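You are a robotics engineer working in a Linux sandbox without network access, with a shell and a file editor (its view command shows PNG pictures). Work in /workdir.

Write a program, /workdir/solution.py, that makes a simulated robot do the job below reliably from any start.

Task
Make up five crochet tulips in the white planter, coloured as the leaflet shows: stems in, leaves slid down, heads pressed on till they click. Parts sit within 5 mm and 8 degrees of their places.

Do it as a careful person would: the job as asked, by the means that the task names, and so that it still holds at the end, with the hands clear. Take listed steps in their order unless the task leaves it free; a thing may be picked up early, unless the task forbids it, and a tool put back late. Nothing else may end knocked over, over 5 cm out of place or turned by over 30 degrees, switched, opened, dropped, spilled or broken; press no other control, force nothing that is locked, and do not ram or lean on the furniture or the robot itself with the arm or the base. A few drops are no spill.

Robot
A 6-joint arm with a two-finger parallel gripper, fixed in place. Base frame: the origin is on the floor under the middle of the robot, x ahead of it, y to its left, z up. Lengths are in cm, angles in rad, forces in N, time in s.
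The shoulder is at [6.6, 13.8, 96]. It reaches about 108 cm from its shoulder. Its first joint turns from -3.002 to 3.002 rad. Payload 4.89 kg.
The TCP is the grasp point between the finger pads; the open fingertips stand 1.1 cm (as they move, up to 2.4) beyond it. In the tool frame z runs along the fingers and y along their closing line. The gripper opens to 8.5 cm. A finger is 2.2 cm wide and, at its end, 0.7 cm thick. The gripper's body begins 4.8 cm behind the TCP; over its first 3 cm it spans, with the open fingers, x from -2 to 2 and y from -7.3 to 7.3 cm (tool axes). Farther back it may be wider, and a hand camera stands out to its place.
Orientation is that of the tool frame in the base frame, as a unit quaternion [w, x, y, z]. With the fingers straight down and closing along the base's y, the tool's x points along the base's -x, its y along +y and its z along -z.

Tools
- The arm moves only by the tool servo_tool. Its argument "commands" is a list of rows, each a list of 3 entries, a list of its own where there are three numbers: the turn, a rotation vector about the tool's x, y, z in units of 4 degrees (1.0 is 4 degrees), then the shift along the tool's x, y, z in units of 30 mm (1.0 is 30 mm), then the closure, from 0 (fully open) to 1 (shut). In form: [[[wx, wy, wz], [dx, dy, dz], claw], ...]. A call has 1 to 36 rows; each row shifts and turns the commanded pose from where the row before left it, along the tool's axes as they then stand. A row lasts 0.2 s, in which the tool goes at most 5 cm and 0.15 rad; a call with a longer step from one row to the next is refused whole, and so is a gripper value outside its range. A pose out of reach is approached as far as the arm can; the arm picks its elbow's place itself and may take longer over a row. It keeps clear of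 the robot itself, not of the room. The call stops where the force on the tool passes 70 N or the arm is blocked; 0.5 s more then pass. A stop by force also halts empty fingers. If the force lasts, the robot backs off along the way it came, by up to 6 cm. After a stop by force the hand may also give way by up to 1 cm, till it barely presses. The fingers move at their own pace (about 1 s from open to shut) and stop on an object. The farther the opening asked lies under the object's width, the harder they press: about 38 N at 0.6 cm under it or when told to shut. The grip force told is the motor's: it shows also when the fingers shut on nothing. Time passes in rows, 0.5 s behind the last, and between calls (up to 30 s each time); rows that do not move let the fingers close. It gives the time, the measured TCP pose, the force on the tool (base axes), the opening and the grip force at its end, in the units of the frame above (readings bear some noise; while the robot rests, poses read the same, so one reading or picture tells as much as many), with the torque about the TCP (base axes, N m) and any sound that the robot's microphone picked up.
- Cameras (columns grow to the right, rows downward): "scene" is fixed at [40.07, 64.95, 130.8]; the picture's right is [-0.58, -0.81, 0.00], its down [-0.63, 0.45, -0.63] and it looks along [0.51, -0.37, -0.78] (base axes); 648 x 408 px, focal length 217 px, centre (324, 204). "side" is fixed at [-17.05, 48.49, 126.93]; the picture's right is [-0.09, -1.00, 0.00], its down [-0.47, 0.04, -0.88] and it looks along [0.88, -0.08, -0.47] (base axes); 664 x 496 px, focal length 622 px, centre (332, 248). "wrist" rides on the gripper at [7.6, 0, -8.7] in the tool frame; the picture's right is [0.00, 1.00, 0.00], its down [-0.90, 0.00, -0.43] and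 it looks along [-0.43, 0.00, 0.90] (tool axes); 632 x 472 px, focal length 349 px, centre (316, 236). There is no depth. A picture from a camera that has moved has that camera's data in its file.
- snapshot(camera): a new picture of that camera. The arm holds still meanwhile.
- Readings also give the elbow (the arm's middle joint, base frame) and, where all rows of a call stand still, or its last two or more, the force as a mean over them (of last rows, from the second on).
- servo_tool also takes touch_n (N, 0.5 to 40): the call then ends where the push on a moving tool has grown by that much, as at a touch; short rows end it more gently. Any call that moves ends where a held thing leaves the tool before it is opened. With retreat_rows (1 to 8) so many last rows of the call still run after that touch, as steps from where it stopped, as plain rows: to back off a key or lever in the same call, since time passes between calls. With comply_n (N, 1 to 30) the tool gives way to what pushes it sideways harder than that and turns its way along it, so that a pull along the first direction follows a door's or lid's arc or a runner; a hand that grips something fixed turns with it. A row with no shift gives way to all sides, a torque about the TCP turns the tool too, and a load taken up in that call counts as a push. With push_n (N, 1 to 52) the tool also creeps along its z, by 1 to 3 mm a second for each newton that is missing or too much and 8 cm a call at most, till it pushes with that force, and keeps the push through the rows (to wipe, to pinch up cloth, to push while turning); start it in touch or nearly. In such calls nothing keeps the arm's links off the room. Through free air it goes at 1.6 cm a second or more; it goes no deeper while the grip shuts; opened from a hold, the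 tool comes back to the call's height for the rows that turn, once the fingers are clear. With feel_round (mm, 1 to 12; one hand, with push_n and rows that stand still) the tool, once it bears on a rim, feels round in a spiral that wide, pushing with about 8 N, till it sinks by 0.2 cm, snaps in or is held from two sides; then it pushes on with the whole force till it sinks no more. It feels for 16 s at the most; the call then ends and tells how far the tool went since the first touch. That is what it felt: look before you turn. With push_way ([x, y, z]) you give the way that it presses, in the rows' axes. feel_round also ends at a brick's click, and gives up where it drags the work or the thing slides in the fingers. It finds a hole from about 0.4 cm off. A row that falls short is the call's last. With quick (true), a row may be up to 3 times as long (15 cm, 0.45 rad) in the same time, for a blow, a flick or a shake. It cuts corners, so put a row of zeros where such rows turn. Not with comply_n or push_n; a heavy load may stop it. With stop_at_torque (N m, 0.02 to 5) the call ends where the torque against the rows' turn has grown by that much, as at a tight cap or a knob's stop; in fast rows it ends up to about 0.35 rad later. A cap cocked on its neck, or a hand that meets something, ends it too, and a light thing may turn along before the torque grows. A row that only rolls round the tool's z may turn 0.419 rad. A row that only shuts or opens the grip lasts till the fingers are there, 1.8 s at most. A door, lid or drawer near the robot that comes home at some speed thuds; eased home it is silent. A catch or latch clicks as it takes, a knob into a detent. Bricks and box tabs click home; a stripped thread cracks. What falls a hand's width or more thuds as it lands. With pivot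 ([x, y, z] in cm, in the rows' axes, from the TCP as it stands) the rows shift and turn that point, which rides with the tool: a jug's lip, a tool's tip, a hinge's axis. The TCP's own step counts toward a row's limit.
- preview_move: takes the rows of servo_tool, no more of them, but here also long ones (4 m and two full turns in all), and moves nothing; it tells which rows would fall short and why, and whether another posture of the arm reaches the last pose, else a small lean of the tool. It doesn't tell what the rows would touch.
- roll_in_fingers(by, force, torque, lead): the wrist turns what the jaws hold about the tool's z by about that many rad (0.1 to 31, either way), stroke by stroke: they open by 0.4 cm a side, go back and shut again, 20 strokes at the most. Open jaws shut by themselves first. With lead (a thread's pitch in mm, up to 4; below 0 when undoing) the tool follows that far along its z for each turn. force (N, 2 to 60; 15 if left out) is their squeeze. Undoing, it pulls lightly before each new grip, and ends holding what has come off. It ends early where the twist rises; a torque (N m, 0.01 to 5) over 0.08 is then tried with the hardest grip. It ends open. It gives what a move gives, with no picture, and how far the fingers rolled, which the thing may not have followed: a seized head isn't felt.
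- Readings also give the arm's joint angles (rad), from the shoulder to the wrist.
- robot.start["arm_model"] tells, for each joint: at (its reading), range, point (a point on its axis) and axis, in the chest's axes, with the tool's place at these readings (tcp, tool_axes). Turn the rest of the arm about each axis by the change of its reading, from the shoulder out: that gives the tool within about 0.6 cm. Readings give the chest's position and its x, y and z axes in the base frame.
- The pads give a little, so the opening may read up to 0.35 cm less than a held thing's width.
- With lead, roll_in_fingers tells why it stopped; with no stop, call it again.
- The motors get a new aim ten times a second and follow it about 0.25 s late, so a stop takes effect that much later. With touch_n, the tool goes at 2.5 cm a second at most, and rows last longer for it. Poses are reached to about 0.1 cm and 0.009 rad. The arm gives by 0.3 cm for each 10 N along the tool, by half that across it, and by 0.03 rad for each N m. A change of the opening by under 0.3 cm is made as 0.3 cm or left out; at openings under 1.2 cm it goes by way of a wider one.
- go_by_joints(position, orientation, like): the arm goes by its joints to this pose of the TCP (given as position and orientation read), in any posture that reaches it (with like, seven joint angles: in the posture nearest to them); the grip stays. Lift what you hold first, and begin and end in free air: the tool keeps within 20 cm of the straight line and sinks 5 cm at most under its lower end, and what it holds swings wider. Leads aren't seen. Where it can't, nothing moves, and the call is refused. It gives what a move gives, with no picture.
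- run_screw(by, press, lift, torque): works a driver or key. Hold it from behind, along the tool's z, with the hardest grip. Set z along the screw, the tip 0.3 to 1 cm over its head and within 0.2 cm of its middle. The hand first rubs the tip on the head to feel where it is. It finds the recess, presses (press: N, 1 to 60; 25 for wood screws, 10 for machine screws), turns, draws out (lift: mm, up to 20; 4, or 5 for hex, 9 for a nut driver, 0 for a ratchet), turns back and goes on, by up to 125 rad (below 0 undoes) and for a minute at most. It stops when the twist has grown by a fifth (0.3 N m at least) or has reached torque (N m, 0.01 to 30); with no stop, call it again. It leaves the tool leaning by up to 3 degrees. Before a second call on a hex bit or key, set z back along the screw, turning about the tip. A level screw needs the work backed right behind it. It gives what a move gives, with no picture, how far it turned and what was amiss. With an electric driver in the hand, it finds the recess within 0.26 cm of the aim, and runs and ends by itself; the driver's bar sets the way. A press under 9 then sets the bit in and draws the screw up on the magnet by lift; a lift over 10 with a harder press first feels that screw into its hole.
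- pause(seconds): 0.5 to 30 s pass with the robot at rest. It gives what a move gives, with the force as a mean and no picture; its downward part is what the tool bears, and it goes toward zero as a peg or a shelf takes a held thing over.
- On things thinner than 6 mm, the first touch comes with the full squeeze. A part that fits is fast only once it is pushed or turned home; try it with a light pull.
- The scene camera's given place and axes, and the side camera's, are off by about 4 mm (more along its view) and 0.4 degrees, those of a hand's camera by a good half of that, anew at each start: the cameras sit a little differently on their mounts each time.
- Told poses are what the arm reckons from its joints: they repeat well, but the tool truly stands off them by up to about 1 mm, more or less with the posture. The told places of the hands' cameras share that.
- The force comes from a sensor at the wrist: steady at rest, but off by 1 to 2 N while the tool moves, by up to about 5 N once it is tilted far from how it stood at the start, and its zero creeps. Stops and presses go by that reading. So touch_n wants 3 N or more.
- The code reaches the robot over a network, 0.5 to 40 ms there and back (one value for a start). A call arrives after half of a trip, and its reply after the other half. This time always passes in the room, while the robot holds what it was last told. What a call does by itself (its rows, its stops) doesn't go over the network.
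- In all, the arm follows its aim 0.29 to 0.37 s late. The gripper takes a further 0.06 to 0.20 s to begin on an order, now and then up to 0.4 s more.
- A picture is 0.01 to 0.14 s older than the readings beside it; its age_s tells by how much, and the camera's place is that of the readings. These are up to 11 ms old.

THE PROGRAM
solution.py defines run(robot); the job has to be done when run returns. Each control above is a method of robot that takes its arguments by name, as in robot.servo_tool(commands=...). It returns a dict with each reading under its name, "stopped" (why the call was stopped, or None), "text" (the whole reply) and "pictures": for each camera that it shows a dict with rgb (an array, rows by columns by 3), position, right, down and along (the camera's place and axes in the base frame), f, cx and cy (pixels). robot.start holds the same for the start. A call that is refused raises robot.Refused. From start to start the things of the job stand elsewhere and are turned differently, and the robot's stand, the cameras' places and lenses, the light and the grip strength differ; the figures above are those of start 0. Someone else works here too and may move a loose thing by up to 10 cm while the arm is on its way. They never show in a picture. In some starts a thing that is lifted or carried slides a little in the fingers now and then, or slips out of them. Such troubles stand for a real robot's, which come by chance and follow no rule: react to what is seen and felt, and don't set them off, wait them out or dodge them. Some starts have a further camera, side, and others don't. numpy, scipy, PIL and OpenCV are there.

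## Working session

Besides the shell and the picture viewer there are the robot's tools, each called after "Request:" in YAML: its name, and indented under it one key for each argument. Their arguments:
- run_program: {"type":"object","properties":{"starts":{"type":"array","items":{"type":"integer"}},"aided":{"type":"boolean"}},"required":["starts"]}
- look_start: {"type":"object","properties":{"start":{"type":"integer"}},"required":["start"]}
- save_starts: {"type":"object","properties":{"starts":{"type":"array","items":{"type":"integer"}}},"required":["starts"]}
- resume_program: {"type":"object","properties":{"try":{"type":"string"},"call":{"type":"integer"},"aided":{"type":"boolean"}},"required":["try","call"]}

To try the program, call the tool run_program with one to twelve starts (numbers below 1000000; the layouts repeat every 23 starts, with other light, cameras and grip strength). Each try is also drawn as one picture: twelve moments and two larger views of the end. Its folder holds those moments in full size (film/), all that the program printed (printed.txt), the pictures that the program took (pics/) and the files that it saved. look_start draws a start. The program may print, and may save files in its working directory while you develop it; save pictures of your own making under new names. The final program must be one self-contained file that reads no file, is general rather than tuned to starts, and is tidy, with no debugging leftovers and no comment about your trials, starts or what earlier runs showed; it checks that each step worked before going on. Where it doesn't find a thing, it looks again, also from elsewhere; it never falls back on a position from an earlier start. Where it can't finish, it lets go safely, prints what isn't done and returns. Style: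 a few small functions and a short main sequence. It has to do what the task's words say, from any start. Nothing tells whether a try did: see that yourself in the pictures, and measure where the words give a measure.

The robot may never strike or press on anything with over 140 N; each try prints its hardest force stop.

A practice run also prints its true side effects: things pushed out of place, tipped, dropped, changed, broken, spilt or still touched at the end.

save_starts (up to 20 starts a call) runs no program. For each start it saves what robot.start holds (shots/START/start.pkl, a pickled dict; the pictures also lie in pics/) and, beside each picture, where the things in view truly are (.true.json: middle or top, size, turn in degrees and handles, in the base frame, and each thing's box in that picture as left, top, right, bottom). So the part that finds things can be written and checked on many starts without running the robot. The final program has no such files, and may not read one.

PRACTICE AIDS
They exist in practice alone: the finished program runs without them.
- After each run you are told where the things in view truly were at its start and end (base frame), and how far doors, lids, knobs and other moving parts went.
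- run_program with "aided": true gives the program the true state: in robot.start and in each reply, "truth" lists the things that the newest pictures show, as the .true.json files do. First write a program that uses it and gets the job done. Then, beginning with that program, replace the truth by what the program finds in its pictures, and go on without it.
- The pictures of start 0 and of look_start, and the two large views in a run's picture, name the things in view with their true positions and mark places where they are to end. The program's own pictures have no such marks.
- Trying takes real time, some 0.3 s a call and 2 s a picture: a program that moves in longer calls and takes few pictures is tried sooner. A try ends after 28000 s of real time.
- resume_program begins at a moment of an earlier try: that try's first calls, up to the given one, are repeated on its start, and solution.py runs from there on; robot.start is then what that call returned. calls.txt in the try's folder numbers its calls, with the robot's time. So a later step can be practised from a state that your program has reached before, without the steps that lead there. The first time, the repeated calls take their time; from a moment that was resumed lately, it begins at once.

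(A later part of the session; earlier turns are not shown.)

View /workdir/runs/048_start521/film.png

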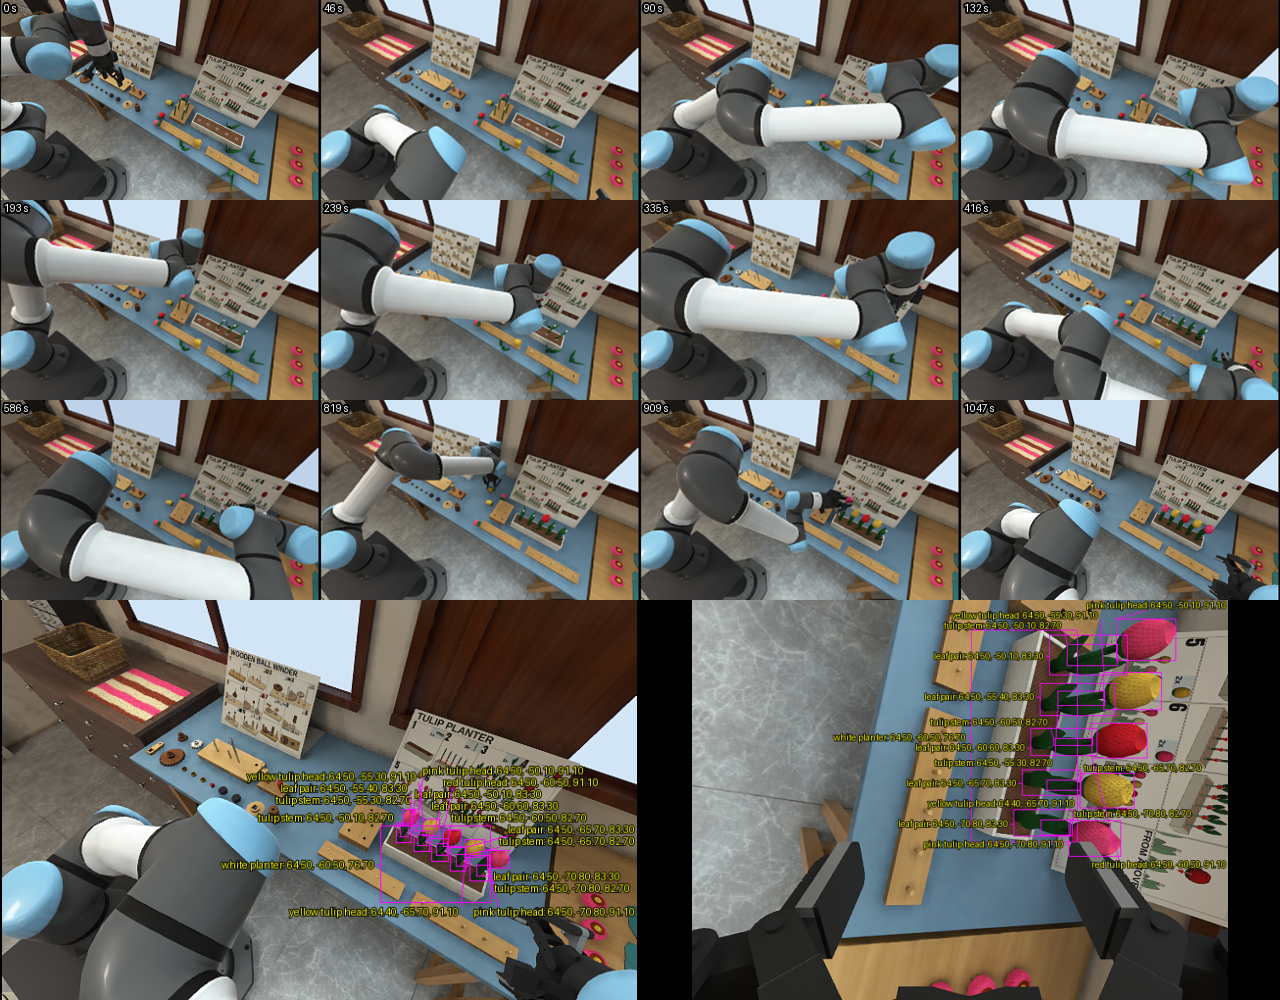

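Request:
run_program:
  starts: [524,525,526,528,529,530,531,532,533,534,872]

```text
start 524: the program ran to its end; ended at 873 s after 449 calls; force stops 0; side effects: none; picture: runs/049_start524/film.png
truly, at the start (base frame, cm): white planter middle [64.5, -60.5, 76.7], turned -90.0 degrees; tulip stem middle [61.4, -36.3, 81.5], turned 178.0 degrees; leaf pair middle [44.5, -63.3, 78.1], turned 65.0 degrees; tulip stem middle [61.2, -41.5, 81.5], turned 178.0 degrees; leaf pair middle [63.0, -80.7, 78.1], turned -162.0 degrees; tulip stem middle [66.6, -36.5, 81.5], turned 178.0 degrees; leaf pair middle [59.9, -77.8, 76.1], turned 81.0 degrees; tulip stem middle [66.4, -41.7, 81.5], turned 178.0 degrees; leaf pair middle [70.6, -59.7, 78.1], turned 90.0 degrees; tulip stem middle [71.7, -39.3, 81.5], turned 178.0 degrees; leaf pair middle [48.1, -80.7, 78.1], turned 30.0 degrees; pink tulip head middle [63.6, -26.9, 75.8], turned 165.0 degrees; yellow tulip head middle [52.5, -54.6, 77.8], turned -180.0 degrees; red tulip head middle [56.8, -41.6, 75.8], turned 10.0 degrees; yellow tulip head middle [54.5, -28.2, 75.8], turned 109.0 degrees; pink tulip head middle [46.5, -49.2, 75.8], turned 59.0 degrees
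truly, at the end (base frame, cm): white planter middle [64.5, -60.4, 76.7], turned -90.0 degrees; tulip stem middle [64.5, -65.7, 82.7], turned 166.0 degrees; leaf pair middle [64.6, -70.8, 83.3], turned 0.0 degrees; tulip stem middle [64.6, -70.9, 82.7], turned 116.0 degrees; leaf pair middle [64.6, -65.7, 83.3], turned 179.0 degrees; tulip stem middle [64.5, -55.3, 82.7], turned 176.0 degrees; leaf pair middle [64.6, -50.0, 83.3], turned 1.0 degrees; tulip stem middle [64.5, -50.0, 82.7], turned -164.0 degrees; leaf pair middle [64.6, -55.3, 83.3], turned 180.0 degrees; tulip stem middle [64.5, -60.4, 82.7], turned -167.0 degrees; leaf pair middle [64.5, -60.4, 83.3], turned 0.0 degrees; pink tulip head middle [64.5, -50.0, 91.1], turned 135.0 degrees; yellow tulip head middle [64.6, -65.7, 91.1], turned -11.0 degrees; red tulip head middle [64.5, -60.4, 91.1], turned 64.0 degrees; yellow tulip head middle [64.5, -55.4, 91.1], turned 133.0 degrees; pink tulip head middle [64.6, -70.9, 91.1], turned 97.0 degrees

start 525: the program ran to its end; ended at 814 s after 457 calls; force stops 0; side effects: none; picture: runs/049_start525/film.png
truly, at the start (base frame, cm): white planter middle [54.5, -64.2, 76.7], turned -90.0 degrees; tulip stem middle [55.0, -41.0, 81.5], turned 180.0 degrees; leaf pair middle [42.5, -67.4, 79.5], turned 0.0 degrees; tulip stem middle [55.0, -46.2, 81.5], turned 180.0 degrees; leaf pair middle [37.6, -74.1, 78.1], turned 95.0 degrees; tulip stem middle [60.2, -41.1, 81.5], turned 180.0 degrees; leaf pair middle [52.0, -84.1, 78.1], turned -149.0 degrees; tulip stem middle [60.2, -46.3, 81.5], turned 180.0 degrees; leaf pair middle [42.5, -83.0, 79.5], turned 0.0 degrees; tulip stem middle [65.4, -43.7, 81.5], turned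 180.0 degrees; leaf pair middle [41.5, -91.6, 78.1], turned -9.0 degrees; pink tulip head middle [48.7, -60.5, 75.8], turned 10.0 degrees; yellow tulip head middle [36.5, -49.8, 75.8], turned 26.0 degrees; red tulip head middle [52.6, -34.0, 75.8], turned 89.0 degrees; yellow tulip head middle [44.4, -33.2, 75.8], turned 58.0 degrees; pink tulip head middle [65.7, -55.5, 75.8], turned 137.0 degrees
truly, at the end (base frame, cm): white planter middle [54.5, -64.2, 76.7], turned -90.0 degrees; tulip stem middle [54.5, -58.9, 82.7], turned 171.0 degrees; leaf pair middle [54.6, -53.7, 83.3], turned 179.0 degrees; tulip stem middle [54.6, -53.7, 82.7], turned -133.0 degrees; leaf pair middle [54.6, -58.9, 83.3], turned 1.0 degrees; tulip stem middle [54.5, -64.1, 82.7], turned -159.0 degrees; leaf pair middle [54.4, -64.1, 83.3], turned 178.0 degrees; tulip stem middle [54.5, -74.5, 82.7], turned 122.0 degrees; leaf pair middle [54.4, -69.3, 83.3], turned 0.0 degrees; tulip stem middle [54.5, -69.4, 82.7], turned -154.0 degrees; leaf pair middle [54.5, -74.5, 83.3], turned -1.0 degrees; pink tulip head middle [54.5, -74.4, 91.1], turned -80.0 degrees; yellow tulip head middle [54.5, -58.9, 91.1], turned 141.0 degrees; red tulip head middle [54.5, -64.1, 91.1], turned 143.0 degrees; yellow tulip head middle [54.5, -69.4, 91.1], turned 91.0 degrees; pink tulip head middle [54.5, -53.7, 91.1], turned 118.0 degrees

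start 526: the program ran to its end; ended at 1011 s after 575 calls; force stops 0; side effects: none; picture: runs/049_start526/film.png
truly, at the start (base frame, cm): white planter middle [69.3, -60.3, 76.7], turned -88.0 degrees; tulip stem middle [64.5, -35.2, 81.5], turned 176.0 degrees; leaf pair middle [61.0, -65.8, 78.1], turned -88.0 degrees; tulip stem middle [64.1, -40.4, 81.5], turned 176.0 degrees; leaf pair middle [50.7, -70.1, 78.1], turned -90.0 degrees; tulip stem middle [69.6, -35.6, 81.5], turned 176.0 degrees; leaf pair middle [70.2, -81.1, 78.1], turned 133.0 degrees; tulip stem middle [69.2, -40.8, 81.5], turned 176.0 degrees; leaf pair middle [59.1, -75.8, 79.5], turned 15.0 degrees; tulip stem middle [74.6, -38.6, 81.5], turned 176.0 degrees; leaf pair middle [55.0, -87.5, 78.1], turned -120.0 degrees; pink tulip head middle [68.1, -26.0, 75.8], turned 124.0 degrees; yellow tulip head middle [51.4, -30.2, 75.8], turned -93.0 degrees; red tulip head middle [52.3, -54.5, 75.8], turned -153.0 degrees; yellow tulip head middle [63.4, -56.4, 75.7], turned 4.0 degrees; pink tulip head middle [79.9, -54.2, 75.8], turned -160.0 degrees
truly, at the end (base frame, cm): white planter middle [69.2, -60.3, 76.7], turned -89.0 degrees; tulip stem middle [69.3, -65.5, 82.7], turned 95.0 degrees; leaf pair middle [69.1, -55.1, 83.3], turned 1.0 degrees; tulip stem middle [69.0, -49.9, 82.7], turned -159.0 degrees; leaf pair middle [69.2, -60.2, 83.3], turned 1.0 degrees; tulip stem middle [69.2, -60.2, 82.7], turned 94.0 degrees; leaf pair middle [69.3, -65.6, 83.3], turned -179.0 degrees; tulip stem middle [69.1, -55.0, 82.7], turned -159.0 degrees; leaf pair middle [69.5, -70.7, 83.3], turned 1.0 degrees; tulip stem middle [69.5, -70.7, 82.7], turned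 -68.0 degrees; leaf pair middle [69.0, -49.9, 83.3], turned 1.0 degrees; pink tulip head middle [69.0, -49.9, 91.1], turned 136.0 degrees; yellow tulip head middle [69.3, -65.5, 91.1], turned -157.0 degrees; red tulip head middle [69.2, -60.2, 91.1], turned 107.0 degrees; yellow tulip head middle [69.1, -55.0, 91.1], turned 72.0 degrees; pink tulip head middle [69.5, -70.7, 91.1], turned 82.0 degrees

start 528: the program ran to its end; ended at 891 s after 478 calls; force stops 0; side effects: none; picture: runs/049_start528/film.png
truly, at the start (base frame, cm): white planter middle [69.5, -60.5, 76.7], turned -90.0 degrees; tulip stem middle [65.8, -35.9, 81.5], turned -180.0 degrees; leaf pair middle [59.9, -87.3, 78.1], turned 171.0 degrees; tulip stem middle [65.8, -41.1, 81.5], turned -180.0 degrees; leaf pair middle [63.2, -58.1, 78.1], turned -88.0 degrees; tulip stem middle [71.0, -35.9, 81.5], turned -180.0 degrees; leaf pair middle [69.2, -83.6, 78.1], turned -162.0 degrees; tulip stem middle [71.0, -41.1, 81.5], turned 180.0 degrees; leaf pair middle [50.4, -77.4, 75.2], turned -82.0 degrees; tulip stem middle [76.2, -38.5, 81.5], turned -180.0 degrees; leaf pair middle [57.5, -83.2, 79.5], turned 0.0 degrees; pink tulip head middle [66.0, -25.8, 75.8], turned 22.0 degrees; yellow tulip head middle [50.7, -51.9, 75.8], turned 130.0 degrees; red tulip head middle [76.2, -29.3, 75.8], turned 124.0 degrees; yellow tulip head middle [77.2, -57.0, 75.8], turned -80.0 degrees; pink tulip head middle [78.8, -49.1, 75.8], turned 11.0 degrees
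truly, at the end (base frame, cm): white planter middle [69.4, -60.5, 76.7], turned -90.0 degrees; tulip stem middle [69.5, -55.3, 82.7], turned 167.0 degrees; leaf pair middle [69.4, -65.7, 83.3], turned 179.0 degrees; tulip stem middle [69.5, -50.0, 82.7], turned -157.0 degrees; leaf pair middle [69.4, -50.0, 83.3], turned -179.0 degrees; tulip stem middle [69.5, -60.4, 82.7], turned 155.0 degrees; leaf pair middle [69.5, -60.5, 83.3], turned -2.0 degrees; tulip stem middle [69.4, -65.7, 82.7], turned 120.0 degrees; leaf pair middle [69.5, -55.3, 83.3], turned -3.0 degrees; tulip stem middle [69.4, -70.9, 82.7], turned 105.0 degrees; leaf pair middle [69.4, -70.8, 83.3], turned -1.0 degrees; pink tulip head middle [69.4, -70.8, 91.1], turned 73.0 degrees; yellow tulip head middle [69.5, -55.3, 91.1], turned -2.0 degrees; red tulip head middle [69.5, -60.4, 91.1], turned 152.0 degrees; yellow tulip head middle [69.4, -65.7, 91.1], turned -168.0 degrees; pink tulip head middle [69.4, -50.0, 91.1], turned 130.0 degrees
Looking again: the part has slipped out of the fingers

start 529: the program ran to its end; ended at 863 s after 464 calls; force stops 0; side effects: none; picture: runs/049_start529/film.png
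truly, at the start (base frame, cm): white planter middle [67.2, 45.3, 76.7], turned -45.0 degrees; tulip stem middle [47.3, 61.4, 81.5], turned -135.0 degrees; leaf pair middle [72.3, 49.5, 78.1], turned -50.0 degrees; tulip stem middle [51.0, 57.7, 81.5], turned -135.0 degrees; leaf pair middle [60.0, 32.1, 79.5], turned -178.0 degrees; tulip stem middle [51.0, 65.1, 81.5], turned -135.0 degrees; leaf pair middle [80.9, 33.8, 78.1], turned -128.0 degrees; tulip stem middle [54.7, 61.4, 81.5], turned -135.0 degrees; leaf pair middle [83.4, 26.9, 78.1], turned -31.0 degrees; tulip stem middle [56.6, 66.9, 81.5], turned -135.0 degrees; leaf pair middle [80.8, 21.7, 78.1], turned 131.0 degrees; pink tulip head middle [36.7, 60.5, 75.8], turned 78.0 degrees; yellow tulip head middle [55.9, 48.1, 75.8], turned 13.0 degrees; red tulip head middle [45.3, 68.7, 75.8], turned 129.0 degrees; yellow tulip head middle [37.8, 49.9, 75.8], turned -100.0 degrees; pink tulip head middle [43.6, 43.1, 75.8], turned 62.0 degrees
truly, at the end (base frame, cm): white planter middle [67.2, 45.3, 76.7], turned -45.0 degrees; tulip stem middle [63.6, 49.0, 82.7], turned -152.0 degrees; leaf pair middle [59.9, 52.6, 83.3], turned -134.0 degrees; tulip stem middle [59.9, 52.7, 82.7], turned -138.0 degrees; leaf pair middle [74.6, 37.9, 83.3], turned -134.0 degrees; tulip stem middle [67.2, 45.4, 82.7], turned -151.0 degrees; leaf pair middle [63.6, 48.9, 83.3], turned -135.0 degrees; tulip stem middle [70.8, 41.7, 82.7], turned -150.0 degrees; leaf pair middle [67.2, 45.3, 83.3], turned -136.0 degrees; tulip stem middle [74.5, 38.0, 82.7], turned -162.0 degrees; leaf pair middle [70.8, 41.6, 83.3], turned 45.0 degrees; pink tulip head middle [59.9, 52.6, 91.1], turned 106.0 degrees; yellow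 tulip head middle [70.8, 41.7, 91.1], turned 174.0 degrees; red tulip head middle [67.2, 45.4, 91.1], turned -140.0 degrees; yellow tulip head middle [63.6, 49.0, 91.1], turned 148.0 degrees; pink tulip head middle [74.5, 38.0, 91.1], turned 100.0 degrees
Looking again: the part has slipped out of the fingers

start 530: the program ran to its end; ended at 903 s after 453 calls; force stops 0; side effects: none; picture: runs/049_start530/film.png
truly, at the start (base frame, cm): white planter middle [69.5, -60.5, 76.7], turned -90.0 degrees; tulip stem middle [65.6, -32.8, 81.5], turned 177.0 degrees; leaf pair middle [55.4, -62.2, 79.5], turned 2.0 degrees; tulip stem middle [65.3, -38.0, 81.5], turned 177.0 degrees; leaf pair middle [61.9, -71.0, 76.1], turned -51.0 degrees; tulip stem middle [70.8, -33.1, 81.5], turned 177.0 degrees; leaf pair middle [57.8, -84.1, 79.5], turned -74.0 degrees; tulip stem middle [70.5, -38.3, 81.5], turned 177.0 degrees; leaf pair middle [51.0, -83.3, 78.1], turned 140.0 degrees; tulip stem middle [75.8, -36.0, 81.5], turned 177.0 degrees; leaf pair middle [67.3, -83.4, 78.1], turned 56.0 degrees; pink tulip head middle [53.3, -26.8, 75.8], turned 163.0 degrees; yellow tulip head middle [62.6, -25.2, 75.8], turned 115.0 degrees; red tulip head middle [77.3, -58.1, 75.8], turned 7.0 degrees; yellow tulip head middle [56.6, -47.1, 77.2], turned 154.0 degrees; pink tulip head middle [51.4, -35.5, 75.8], turned 126.0 degrees
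truly, at the end (base frame, cm): white planter middle [69.5, -60.5, 76.7], turned -90.0 degrees; tulip stem middle [69.6, -50.2, 82.7], turned -160.0 degrees; leaf pair middle [69.5, -65.7, 83.3], turned -1.0 degrees; tulip stem middle [69.5, -70.9, 82.7], turned 80.0 degrees; leaf pair middle [69.6, -50.1, 83.3], turned 0.0 degrees; tulip stem middle [69.6, -55.3, 82.7], turned -168.0 degrees; leaf pair middle [69.5, -55.4, 83.3], turned -1.0 degrees; tulip stem middle [69.5, -60.5, 82.7], turned 92.0 degrees; leaf pair middle [69.5, -60.5, 83.3], turned 180.0 degrees; tulip stem middle [69.5, -65.7, 82.7], turned 80.0 degrees; leaf pair middle [69.5, -70.8, 83.3], turned 0.0 degrees; pink tulip head middle [69.5, -70.9, 91.1], turned -173.0 degrees; yellow tulip head middle [69.5, -65.7, 91.1], turned -153.0 degrees; red tulip head middle [69.5, -60.5, 91.1], turned 141.0 degrees; yellow tulip head middle [69.6, -55.3, 91.1], turned 133.0 degrees; pink tulip head middle [69.6, -50.2, 91.1], turned 115.0 degrees

start 531: the program ran to its end; ended at 793 s after 424 calls; force stops 0; side effects: none; picture: runs/049_start531/film.png
truly, at the start (base frame, cm): white planter middle [49.5, -70.5, 76.7], turned -90.0 degrees; tulip stem middle [48.6, -46.2, 81.5], turned 178.0 degrees; leaf pair middle [34.6, -97.8, 78.1], turned 72.0 degrees; tulip stem middle [48.5, -51.4, 81.5], turned 178.0 degrees; leaf pair middle [57.5, -67.7, 78.1], turned 71.0 degrees; tulip stem middle [53.8, -46.3, 81.5], turned 178.0 degrees; leaf pair middle [37.4, -84.8, 79.5], turned 3.0 degrees; tulip stem middle [53.7, -51.5, 81.5], turned 178.0 degrees; leaf pair middle [41.8, -75.5, 78.1], turned 107.0 degrees; tulip stem middle [59.0, -49.1, 81.5], turned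 178.0 degrees; leaf pair middle [51.7, -88.0, 78.1], turned -1.0 degrees; pink tulip head middle [31.1, -48.0, 75.8], turned 138.0 degrees; yellow tulip head middle [38.3, -61.9, 77.2], turned 11.0 degrees; red tulip head middle [34.7, -37.4, 75.8], turned -153.0 degrees; yellow tulip head middle [31.8, -56.6, 75.9], turned 178.0 degrees; pink tulip head middle [43.3, -39.8, 75.8], turned -21.0 degrees
truly, at the end (base frame, cm): white planter middle [49.5, -70.5, 76.7], turned -90.0 degrees; tulip stem middle [49.6, -65.3, 82.7], turned 105.0 degrees; leaf pair middle [49.6, -70.5, 83.3], turned -180.0 degrees; tulip stem middle [49.5, -60.1, 82.7], turned -145.0 degrees; leaf pair middle [49.6, -60.1, 83.3], turned -179.0 degrees; tulip stem middle [49.5, -70.5, 82.7], turned 141.0 degrees; leaf pair middle [49.5, -80.9, 83.3], turned -2.0 degrees; tulip stem middle [49.5, -75.7, 82.7], turned 105.0 degrees; leaf pair middle [49.6, -65.4, 83.3], turned -179.0 degrees; tulip stem middle [49.5, -80.9, 82.7], turned 155.0 degrees; leaf pair middle [49.5, -75.6, 83.3], turned -1.0 degrees; pink tulip head middle [49.5, -60.1, 91.1], turned 122.0 degrees; yellow tulip head middle [49.5, -75.7, 91.1], turned 94.0 degrees; red tulip head middle [49.5, -70.5, 91.1], turned 134.0 degrees; yellow tulip head middle [49.6, -65.3, 91.1], turned 139.0 degrees; pink tulip head middle [49.5, -80.9, 91.1], turned 91.0 degrees

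start 532: the program ran to its end; ended at 827 s after 449 calls; force stops 0; side effects: none; picture: runs/049_start532/film.png
truly, at the start (base frame, cm): white planter middle [58.9, -62.8, 76.7], turned -90.0 degrees; tulip stem middle [57.6, -35.6, 81.5], turned 174.0 degrees; leaf pair middle [44.9, -62.7, 79.5], turned 13.0 degrees; tulip stem middle [57.0, -40.8, 81.5], turned 174.0 degrees; leaf pair middle [45.5, -72.5, 79.5], turned -143.0 degrees; tulip stem middle [62.8, -36.2, 81.5], turned 174.0 degrees; leaf pair middle [58.9, -82.8, 78.1], turned 98.0 degrees; tulip stem middle [62.2, -41.4, 81.5], turned 174.0 degrees; leaf pair middle [46.7, -80.6, 79.5], turned 76.0 degrees; tulip stem middle [67.6, -39.3, 81.5], turned 174.0 degrees; leaf pair middle [50.8, -86.7, 78.1], turned -164.0 degrees; pink tulip head middle [47.2, -36.5, 77.1], turned -90.0 degrees; yellow tulip head middle [47.2, -27.8, 75.8], turned 59.0 degrees; red tulip head middle [52.7, -27.9, 75.8], turned 94.0 degrees; yellow tulip head middle [67.8, -57.3, 75.8], turned 125.0 degrees; pink tulip head middle [42.4, -49.6, 75.8], turned 135.0 degrees
truly, at the end (base frame, cm): white planter middle [58.9, -62.8, 76.7], turned -90.0 degrees; tulip stem middle [58.9, -57.6, 82.7], turned 174.0 degrees; leaf pair middle [58.9, -67.9, 83.3], turned -1.0 degrees; tulip stem middle [58.9, -52.4, 82.7], turned -163.0 degrees; leaf pair middle [58.8, -73.2, 83.3], turned 179.0 degrees; tulip stem middle [58.9, -68.0, 82.7], turned 174.0 degrees; leaf pair middle [58.9, -52.4, 83.3], turned -177.0 degrees; tulip stem middle [58.9, -62.8, 82.7], turned -162.0 degrees; leaf pair middle [58.9, -62.7, 83.3], turned -180.0 degrees; tulip stem middle [58.9, -73.2, 82.7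], turned 86.0 degrees; leaf pair middle [58.9, -57.7, 83.3], turned 179.0 degrees; pink tulip head middle [58.9, -73.2, 91.1], turned -178.0 degrees; yellow tulip head middle [58.9, -68.0, 91.1], turned -160.0 degrees; red tulip head middle [58.9, -62.8, 91.1], turned 163.0 degrees; yellow tulip head middle [58.9, -57.6, 91.1], turned 146.0 degrees; pink tulip head middle [58.9, -52.4, 91.1], turned 88.0 degrees

start 533: the program ran to its end; ended at 837 s after 435 calls; force stops 0; side effects: none; picture: runs/049_start533/film.png
truly, at the start (base frame, cm): white planter middle [74.0, 39.2, 76.7], turned -42.0 degrees; tulip stem middle [55.0, 55.4, 81.5], turned -139.0 degrees; leaf pair middle [70.9, 28.5, 79.5], turned 19.0 degrees; tulip stem middle [58.4, 51.5, 81.5], turned -139.0 degrees; leaf pair middle [88.5, 27.6, 78.1], turned 59.0 degrees; tulip stem middle [58.9, 58.8, 81.5], turned -139.0 degrees; leaf pair middle [85.3, 12.9, 78.1], turned -135.0 degrees; tulip stem middle [62.3, 54.9, 81.5], turned -139.0 degrees; leaf pair middle [81.2, 15.3, 79.5], turned -139.0 degrees; tulip stem middle [64.5, 60.3, 81.5], turned -139.0 degrees; leaf pair middle [81.1, 4.3, 78.1], turned -85.0 degrees; pink tulip head middle [51.3, 37.1, 75.8], turned 139.0 degrees; yellow tulip head middle [75.9, 48.8, 75.8], turned -55.0 degrees; red tulip head middle [39.2, 53.7, 75.8], turned -159.0 degrees; yellow tulip head middle [48.0, 50.4, 77.1], turned -154.0 degrees; pink tulip head middle [52.1, 63.8, 75.8], turned -33.0 degrees
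truly, at the end (base frame, cm): white planter middle [74.0, 39.2, 76.7], turned -42.0 degrees; tulip stem middle [70.1, 42.7, 82.7], turned -151.0 degrees; leaf pair middle [81.7, 32.1, 83.3], turned 47.0 degrees; tulip stem middle [66.2, 46.2, 82.7], turned -150.0 degrees; leaf pair middle [66.2, 46.2, 83.3], turned 46.0 degrees; tulip stem middle [77.8, 35.7, 82.7], turned -146.0 degrees; leaf pair middle [70.1, 42.7, 83.3], turned 50.0 degrees; tulip stem middle [74.0, 39.2, 82.7], turned -150.0 degrees; leaf pair middle [74.0, 39.2, 83.3], turned 50.0 degrees; tulip stem middle [81.8, 32.2, 82.7], turned -161.0 degrees; leaf pair middle [77.8, 35.7, 83.3], turned -134.0 degrees; pink tulip head middle [66.2, 46.1, 91.1], turned -170.0 degrees; yellow tulip head middle [77.8, 35.7, 91.1], turned -58.0 degrees; red tulip head middle [74.0, 39.2, 91.1], turned -131.0 degrees; yellow tulip head middle [70.1, 42.7, 91.1], turned 153.0 degrees; pink tulip head middle [81.8, 32.2, 91.1], turned -65.0 degrees

start 534: the program ran to its end; ended at 981 s after 523 calls; force stops 0; side effects: none; picture: runs/049_start534/film.png
truly, at the start (base frame, cm): white planter middle [63.9, -70.2, 76.7], turned -66.0 degrees; tulip stem middle [59.4, -46.5, 81.5], turned -176.0 degrees; leaf pair middle [47.6, -75.0, 79.5], turned -8.0 degrees; tulip stem middle [59.8, -51.6, 81.5], turned -176.0 degrees; leaf pair middle [40.3, -78.5, 76.0], turned 171.0 degrees; tulip stem middle [64.6, -46.1, 81.5], turned -176.0 degrees; leaf pair middle [47.0, -88.2, 79.5], turned -9.0 degrees; tulip stem middle [65.0, -51.3, 81.5], turned -176.0 degrees; leaf pair middle [42.1, -97.0, 79.5], turned -28.0 degrees; tulip stem middle [70.0, -48.3, 81.5], turned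 -176.0 degrees; leaf pair middle [58.2, -91.9, 78.1], turned 120.0 degrees; pink tulip head middle [57.1, -35.1, 75.8], turned -171.0 degrees; yellow tulip head middle [48.3, -32.8, 75.8], turned 126.0 degrees; red tulip head middle [43.1, -33.8, 75.8], turned 17.0 degrees; yellow tulip head middle [42.9, -51.1, 75.8], turned -134.0 degrees; pink tulip head middle [42.8, -59.5, 75.8], turned -34.0 degrees
truly, at the end (base frame, cm): white planter middle [63.9, -70.2, 76.7], turned -67.0 degrees; tulip stem middle [59.7, -60.7, 82.7], turned 163.0 degrees; leaf pair middle [68.0, -79.8, 83.3], turned 22.0 degrees; tulip stem middle [68.0, -79.8, 82.7], turned 60.0 degrees; leaf pair middle [66.0, -75.0, 83.3], turned -156.0 degrees; tulip stem middle [61.8, -65.5, 82.7], turned 146.0 degrees; leaf pair middle [63.9, -70.1, 83.3], turned 22.0 degrees; tulip stem middle [65.9, -75.0, 82.7], turned 123.0 degrees; leaf pair middle [61.9, -65.5, 83.3], turned 22.0 degrees; tulip stem middle [63.9, -70.2, 82.7], turned 171.0 degrees; leaf pair middle [59.8, -60.7, 83.3], turned -152.0 degrees; pink tulip head middle [68.0, -79.8, 91.1], turned 114.0 degrees; yellow tulip head middle [66.0, -74.9, 91.1], turned 53.0 degrees; red tulip head middle [63.9, -70.2, 91.1], turned 146.0 degrees; yellow tulip head middle [61.8, -65.5, 91.1], turned 145.0 degrees; pink tulip head middle [59.7, -60.7, 91.1], turned 159.0 degrees
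Looking again: the head has not stayed where it was put

start 872: the program ran to its end; ended at 895 s after 442 calls; force stops 0; side effects: none; picture: runs/049_start872/film.png
truly, at the start (base frame, cm): white planter middle [22.8, -71.3, 76.7], turned -134.0 degrees; tulip stem middle [39.0, -54.3, 81.5], turned 144.0 degrees; leaf pair middle [35.3, -73.6, 78.1], turned 31.0 degrees; tulip stem middle [35.9, -58.5, 81.5], turned 144.0 degrees; leaf pair middle [23.4, -84.6, 78.1], turned -134.0 degrees; tulip stem middle [43.2, -57.4, 81.5], turned 144.0 degrees; leaf pair middle [7.8, -85.9, 78.1], turned 44.0 degrees; tulip stem middle [40.1, -61.6, 81.5], turned 144.0 degrees; leaf pair middle [-0.3, -74.4, 78.1], turned -6.0 degrees; tulip stem middle [45.9, -62.5, 81.5], turned 144.0 degrees; leaf pair middle [-8.5, -80.8, 78.1], turned 73.0 degrees; pink tulip head middle [14.9, -58.9, 75.8], turned -175.0 degrees; yellow tulip head middle [32.5, -81.6, 75.8], turned -83.0 degrees; red tulip head middle [47.1, -49.1, 75.8], turned -116.0 degrees; yellow tulip head middle [43.0, -44.0, 75.8], turned 94.0 degrees; pink tulip head middle [27.5, -43.7, 75.8], turned -77.0 degrees
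truly, at the end (base frame, cm): white planter middle [22.8, -71.3, 76.7], turned -134.0 degrees; tulip stem middle [26.4, -67.6, 82.7], turned -175.0 degrees; leaf pair middle [30.2, -63.8, 83.3], turned 137.0 degrees; tulip stem middle [30.1, -63.8, 82.7], turned 60.0 degrees; leaf pair middle [19.1, -75.0, 83.3], turned 138.0 degrees; tulip stem middle [19.2, -75.0, 82.7], turned 134.0 degrees; leaf pair middle [22.8, -71.2, 83.3], turned -45.0 degrees; tulip stem middle [22.8, -71.2, 82.7], turned 40.0 degrees; leaf pair middle [15.6, -78.7, 83.3], turned 137.0 degrees; tulip stem middle [15.5, -78.6, 82.7], turned 90.0 degrees; leaf pair middle [26.4, -67.6, 83.3], turned 135.0 degrees; pink tulip head middle [30.1, -63.8, 91.1], turned 0.0 degrees; yellow tulip head middle [26.4, -67.6, 91.1], turned -3.0 degrees; red tulip head middle [22.8, -71.2, 91.1], turned 93.0 degrees; yellow tulip head middle [19.1, -75.0, 91.1], turned -161.0 degrees; pink tulip head middle [15.5, -78.6, 91.1], turned -12.0 degrees
Looking again: the fingers missed the head
```

```bash
cd /workdir && cmp solution.py final_v5.py && echo "identical to tested build" && python3 -m py_compile solution.py && echo "compiles" && wc -l solution.py && grep -nE "open\(|truth|pickle|imwrite|np\.load|np\.save" solution.py | head
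```

```text
identical to tested build
compiles
1938 solution.py
```

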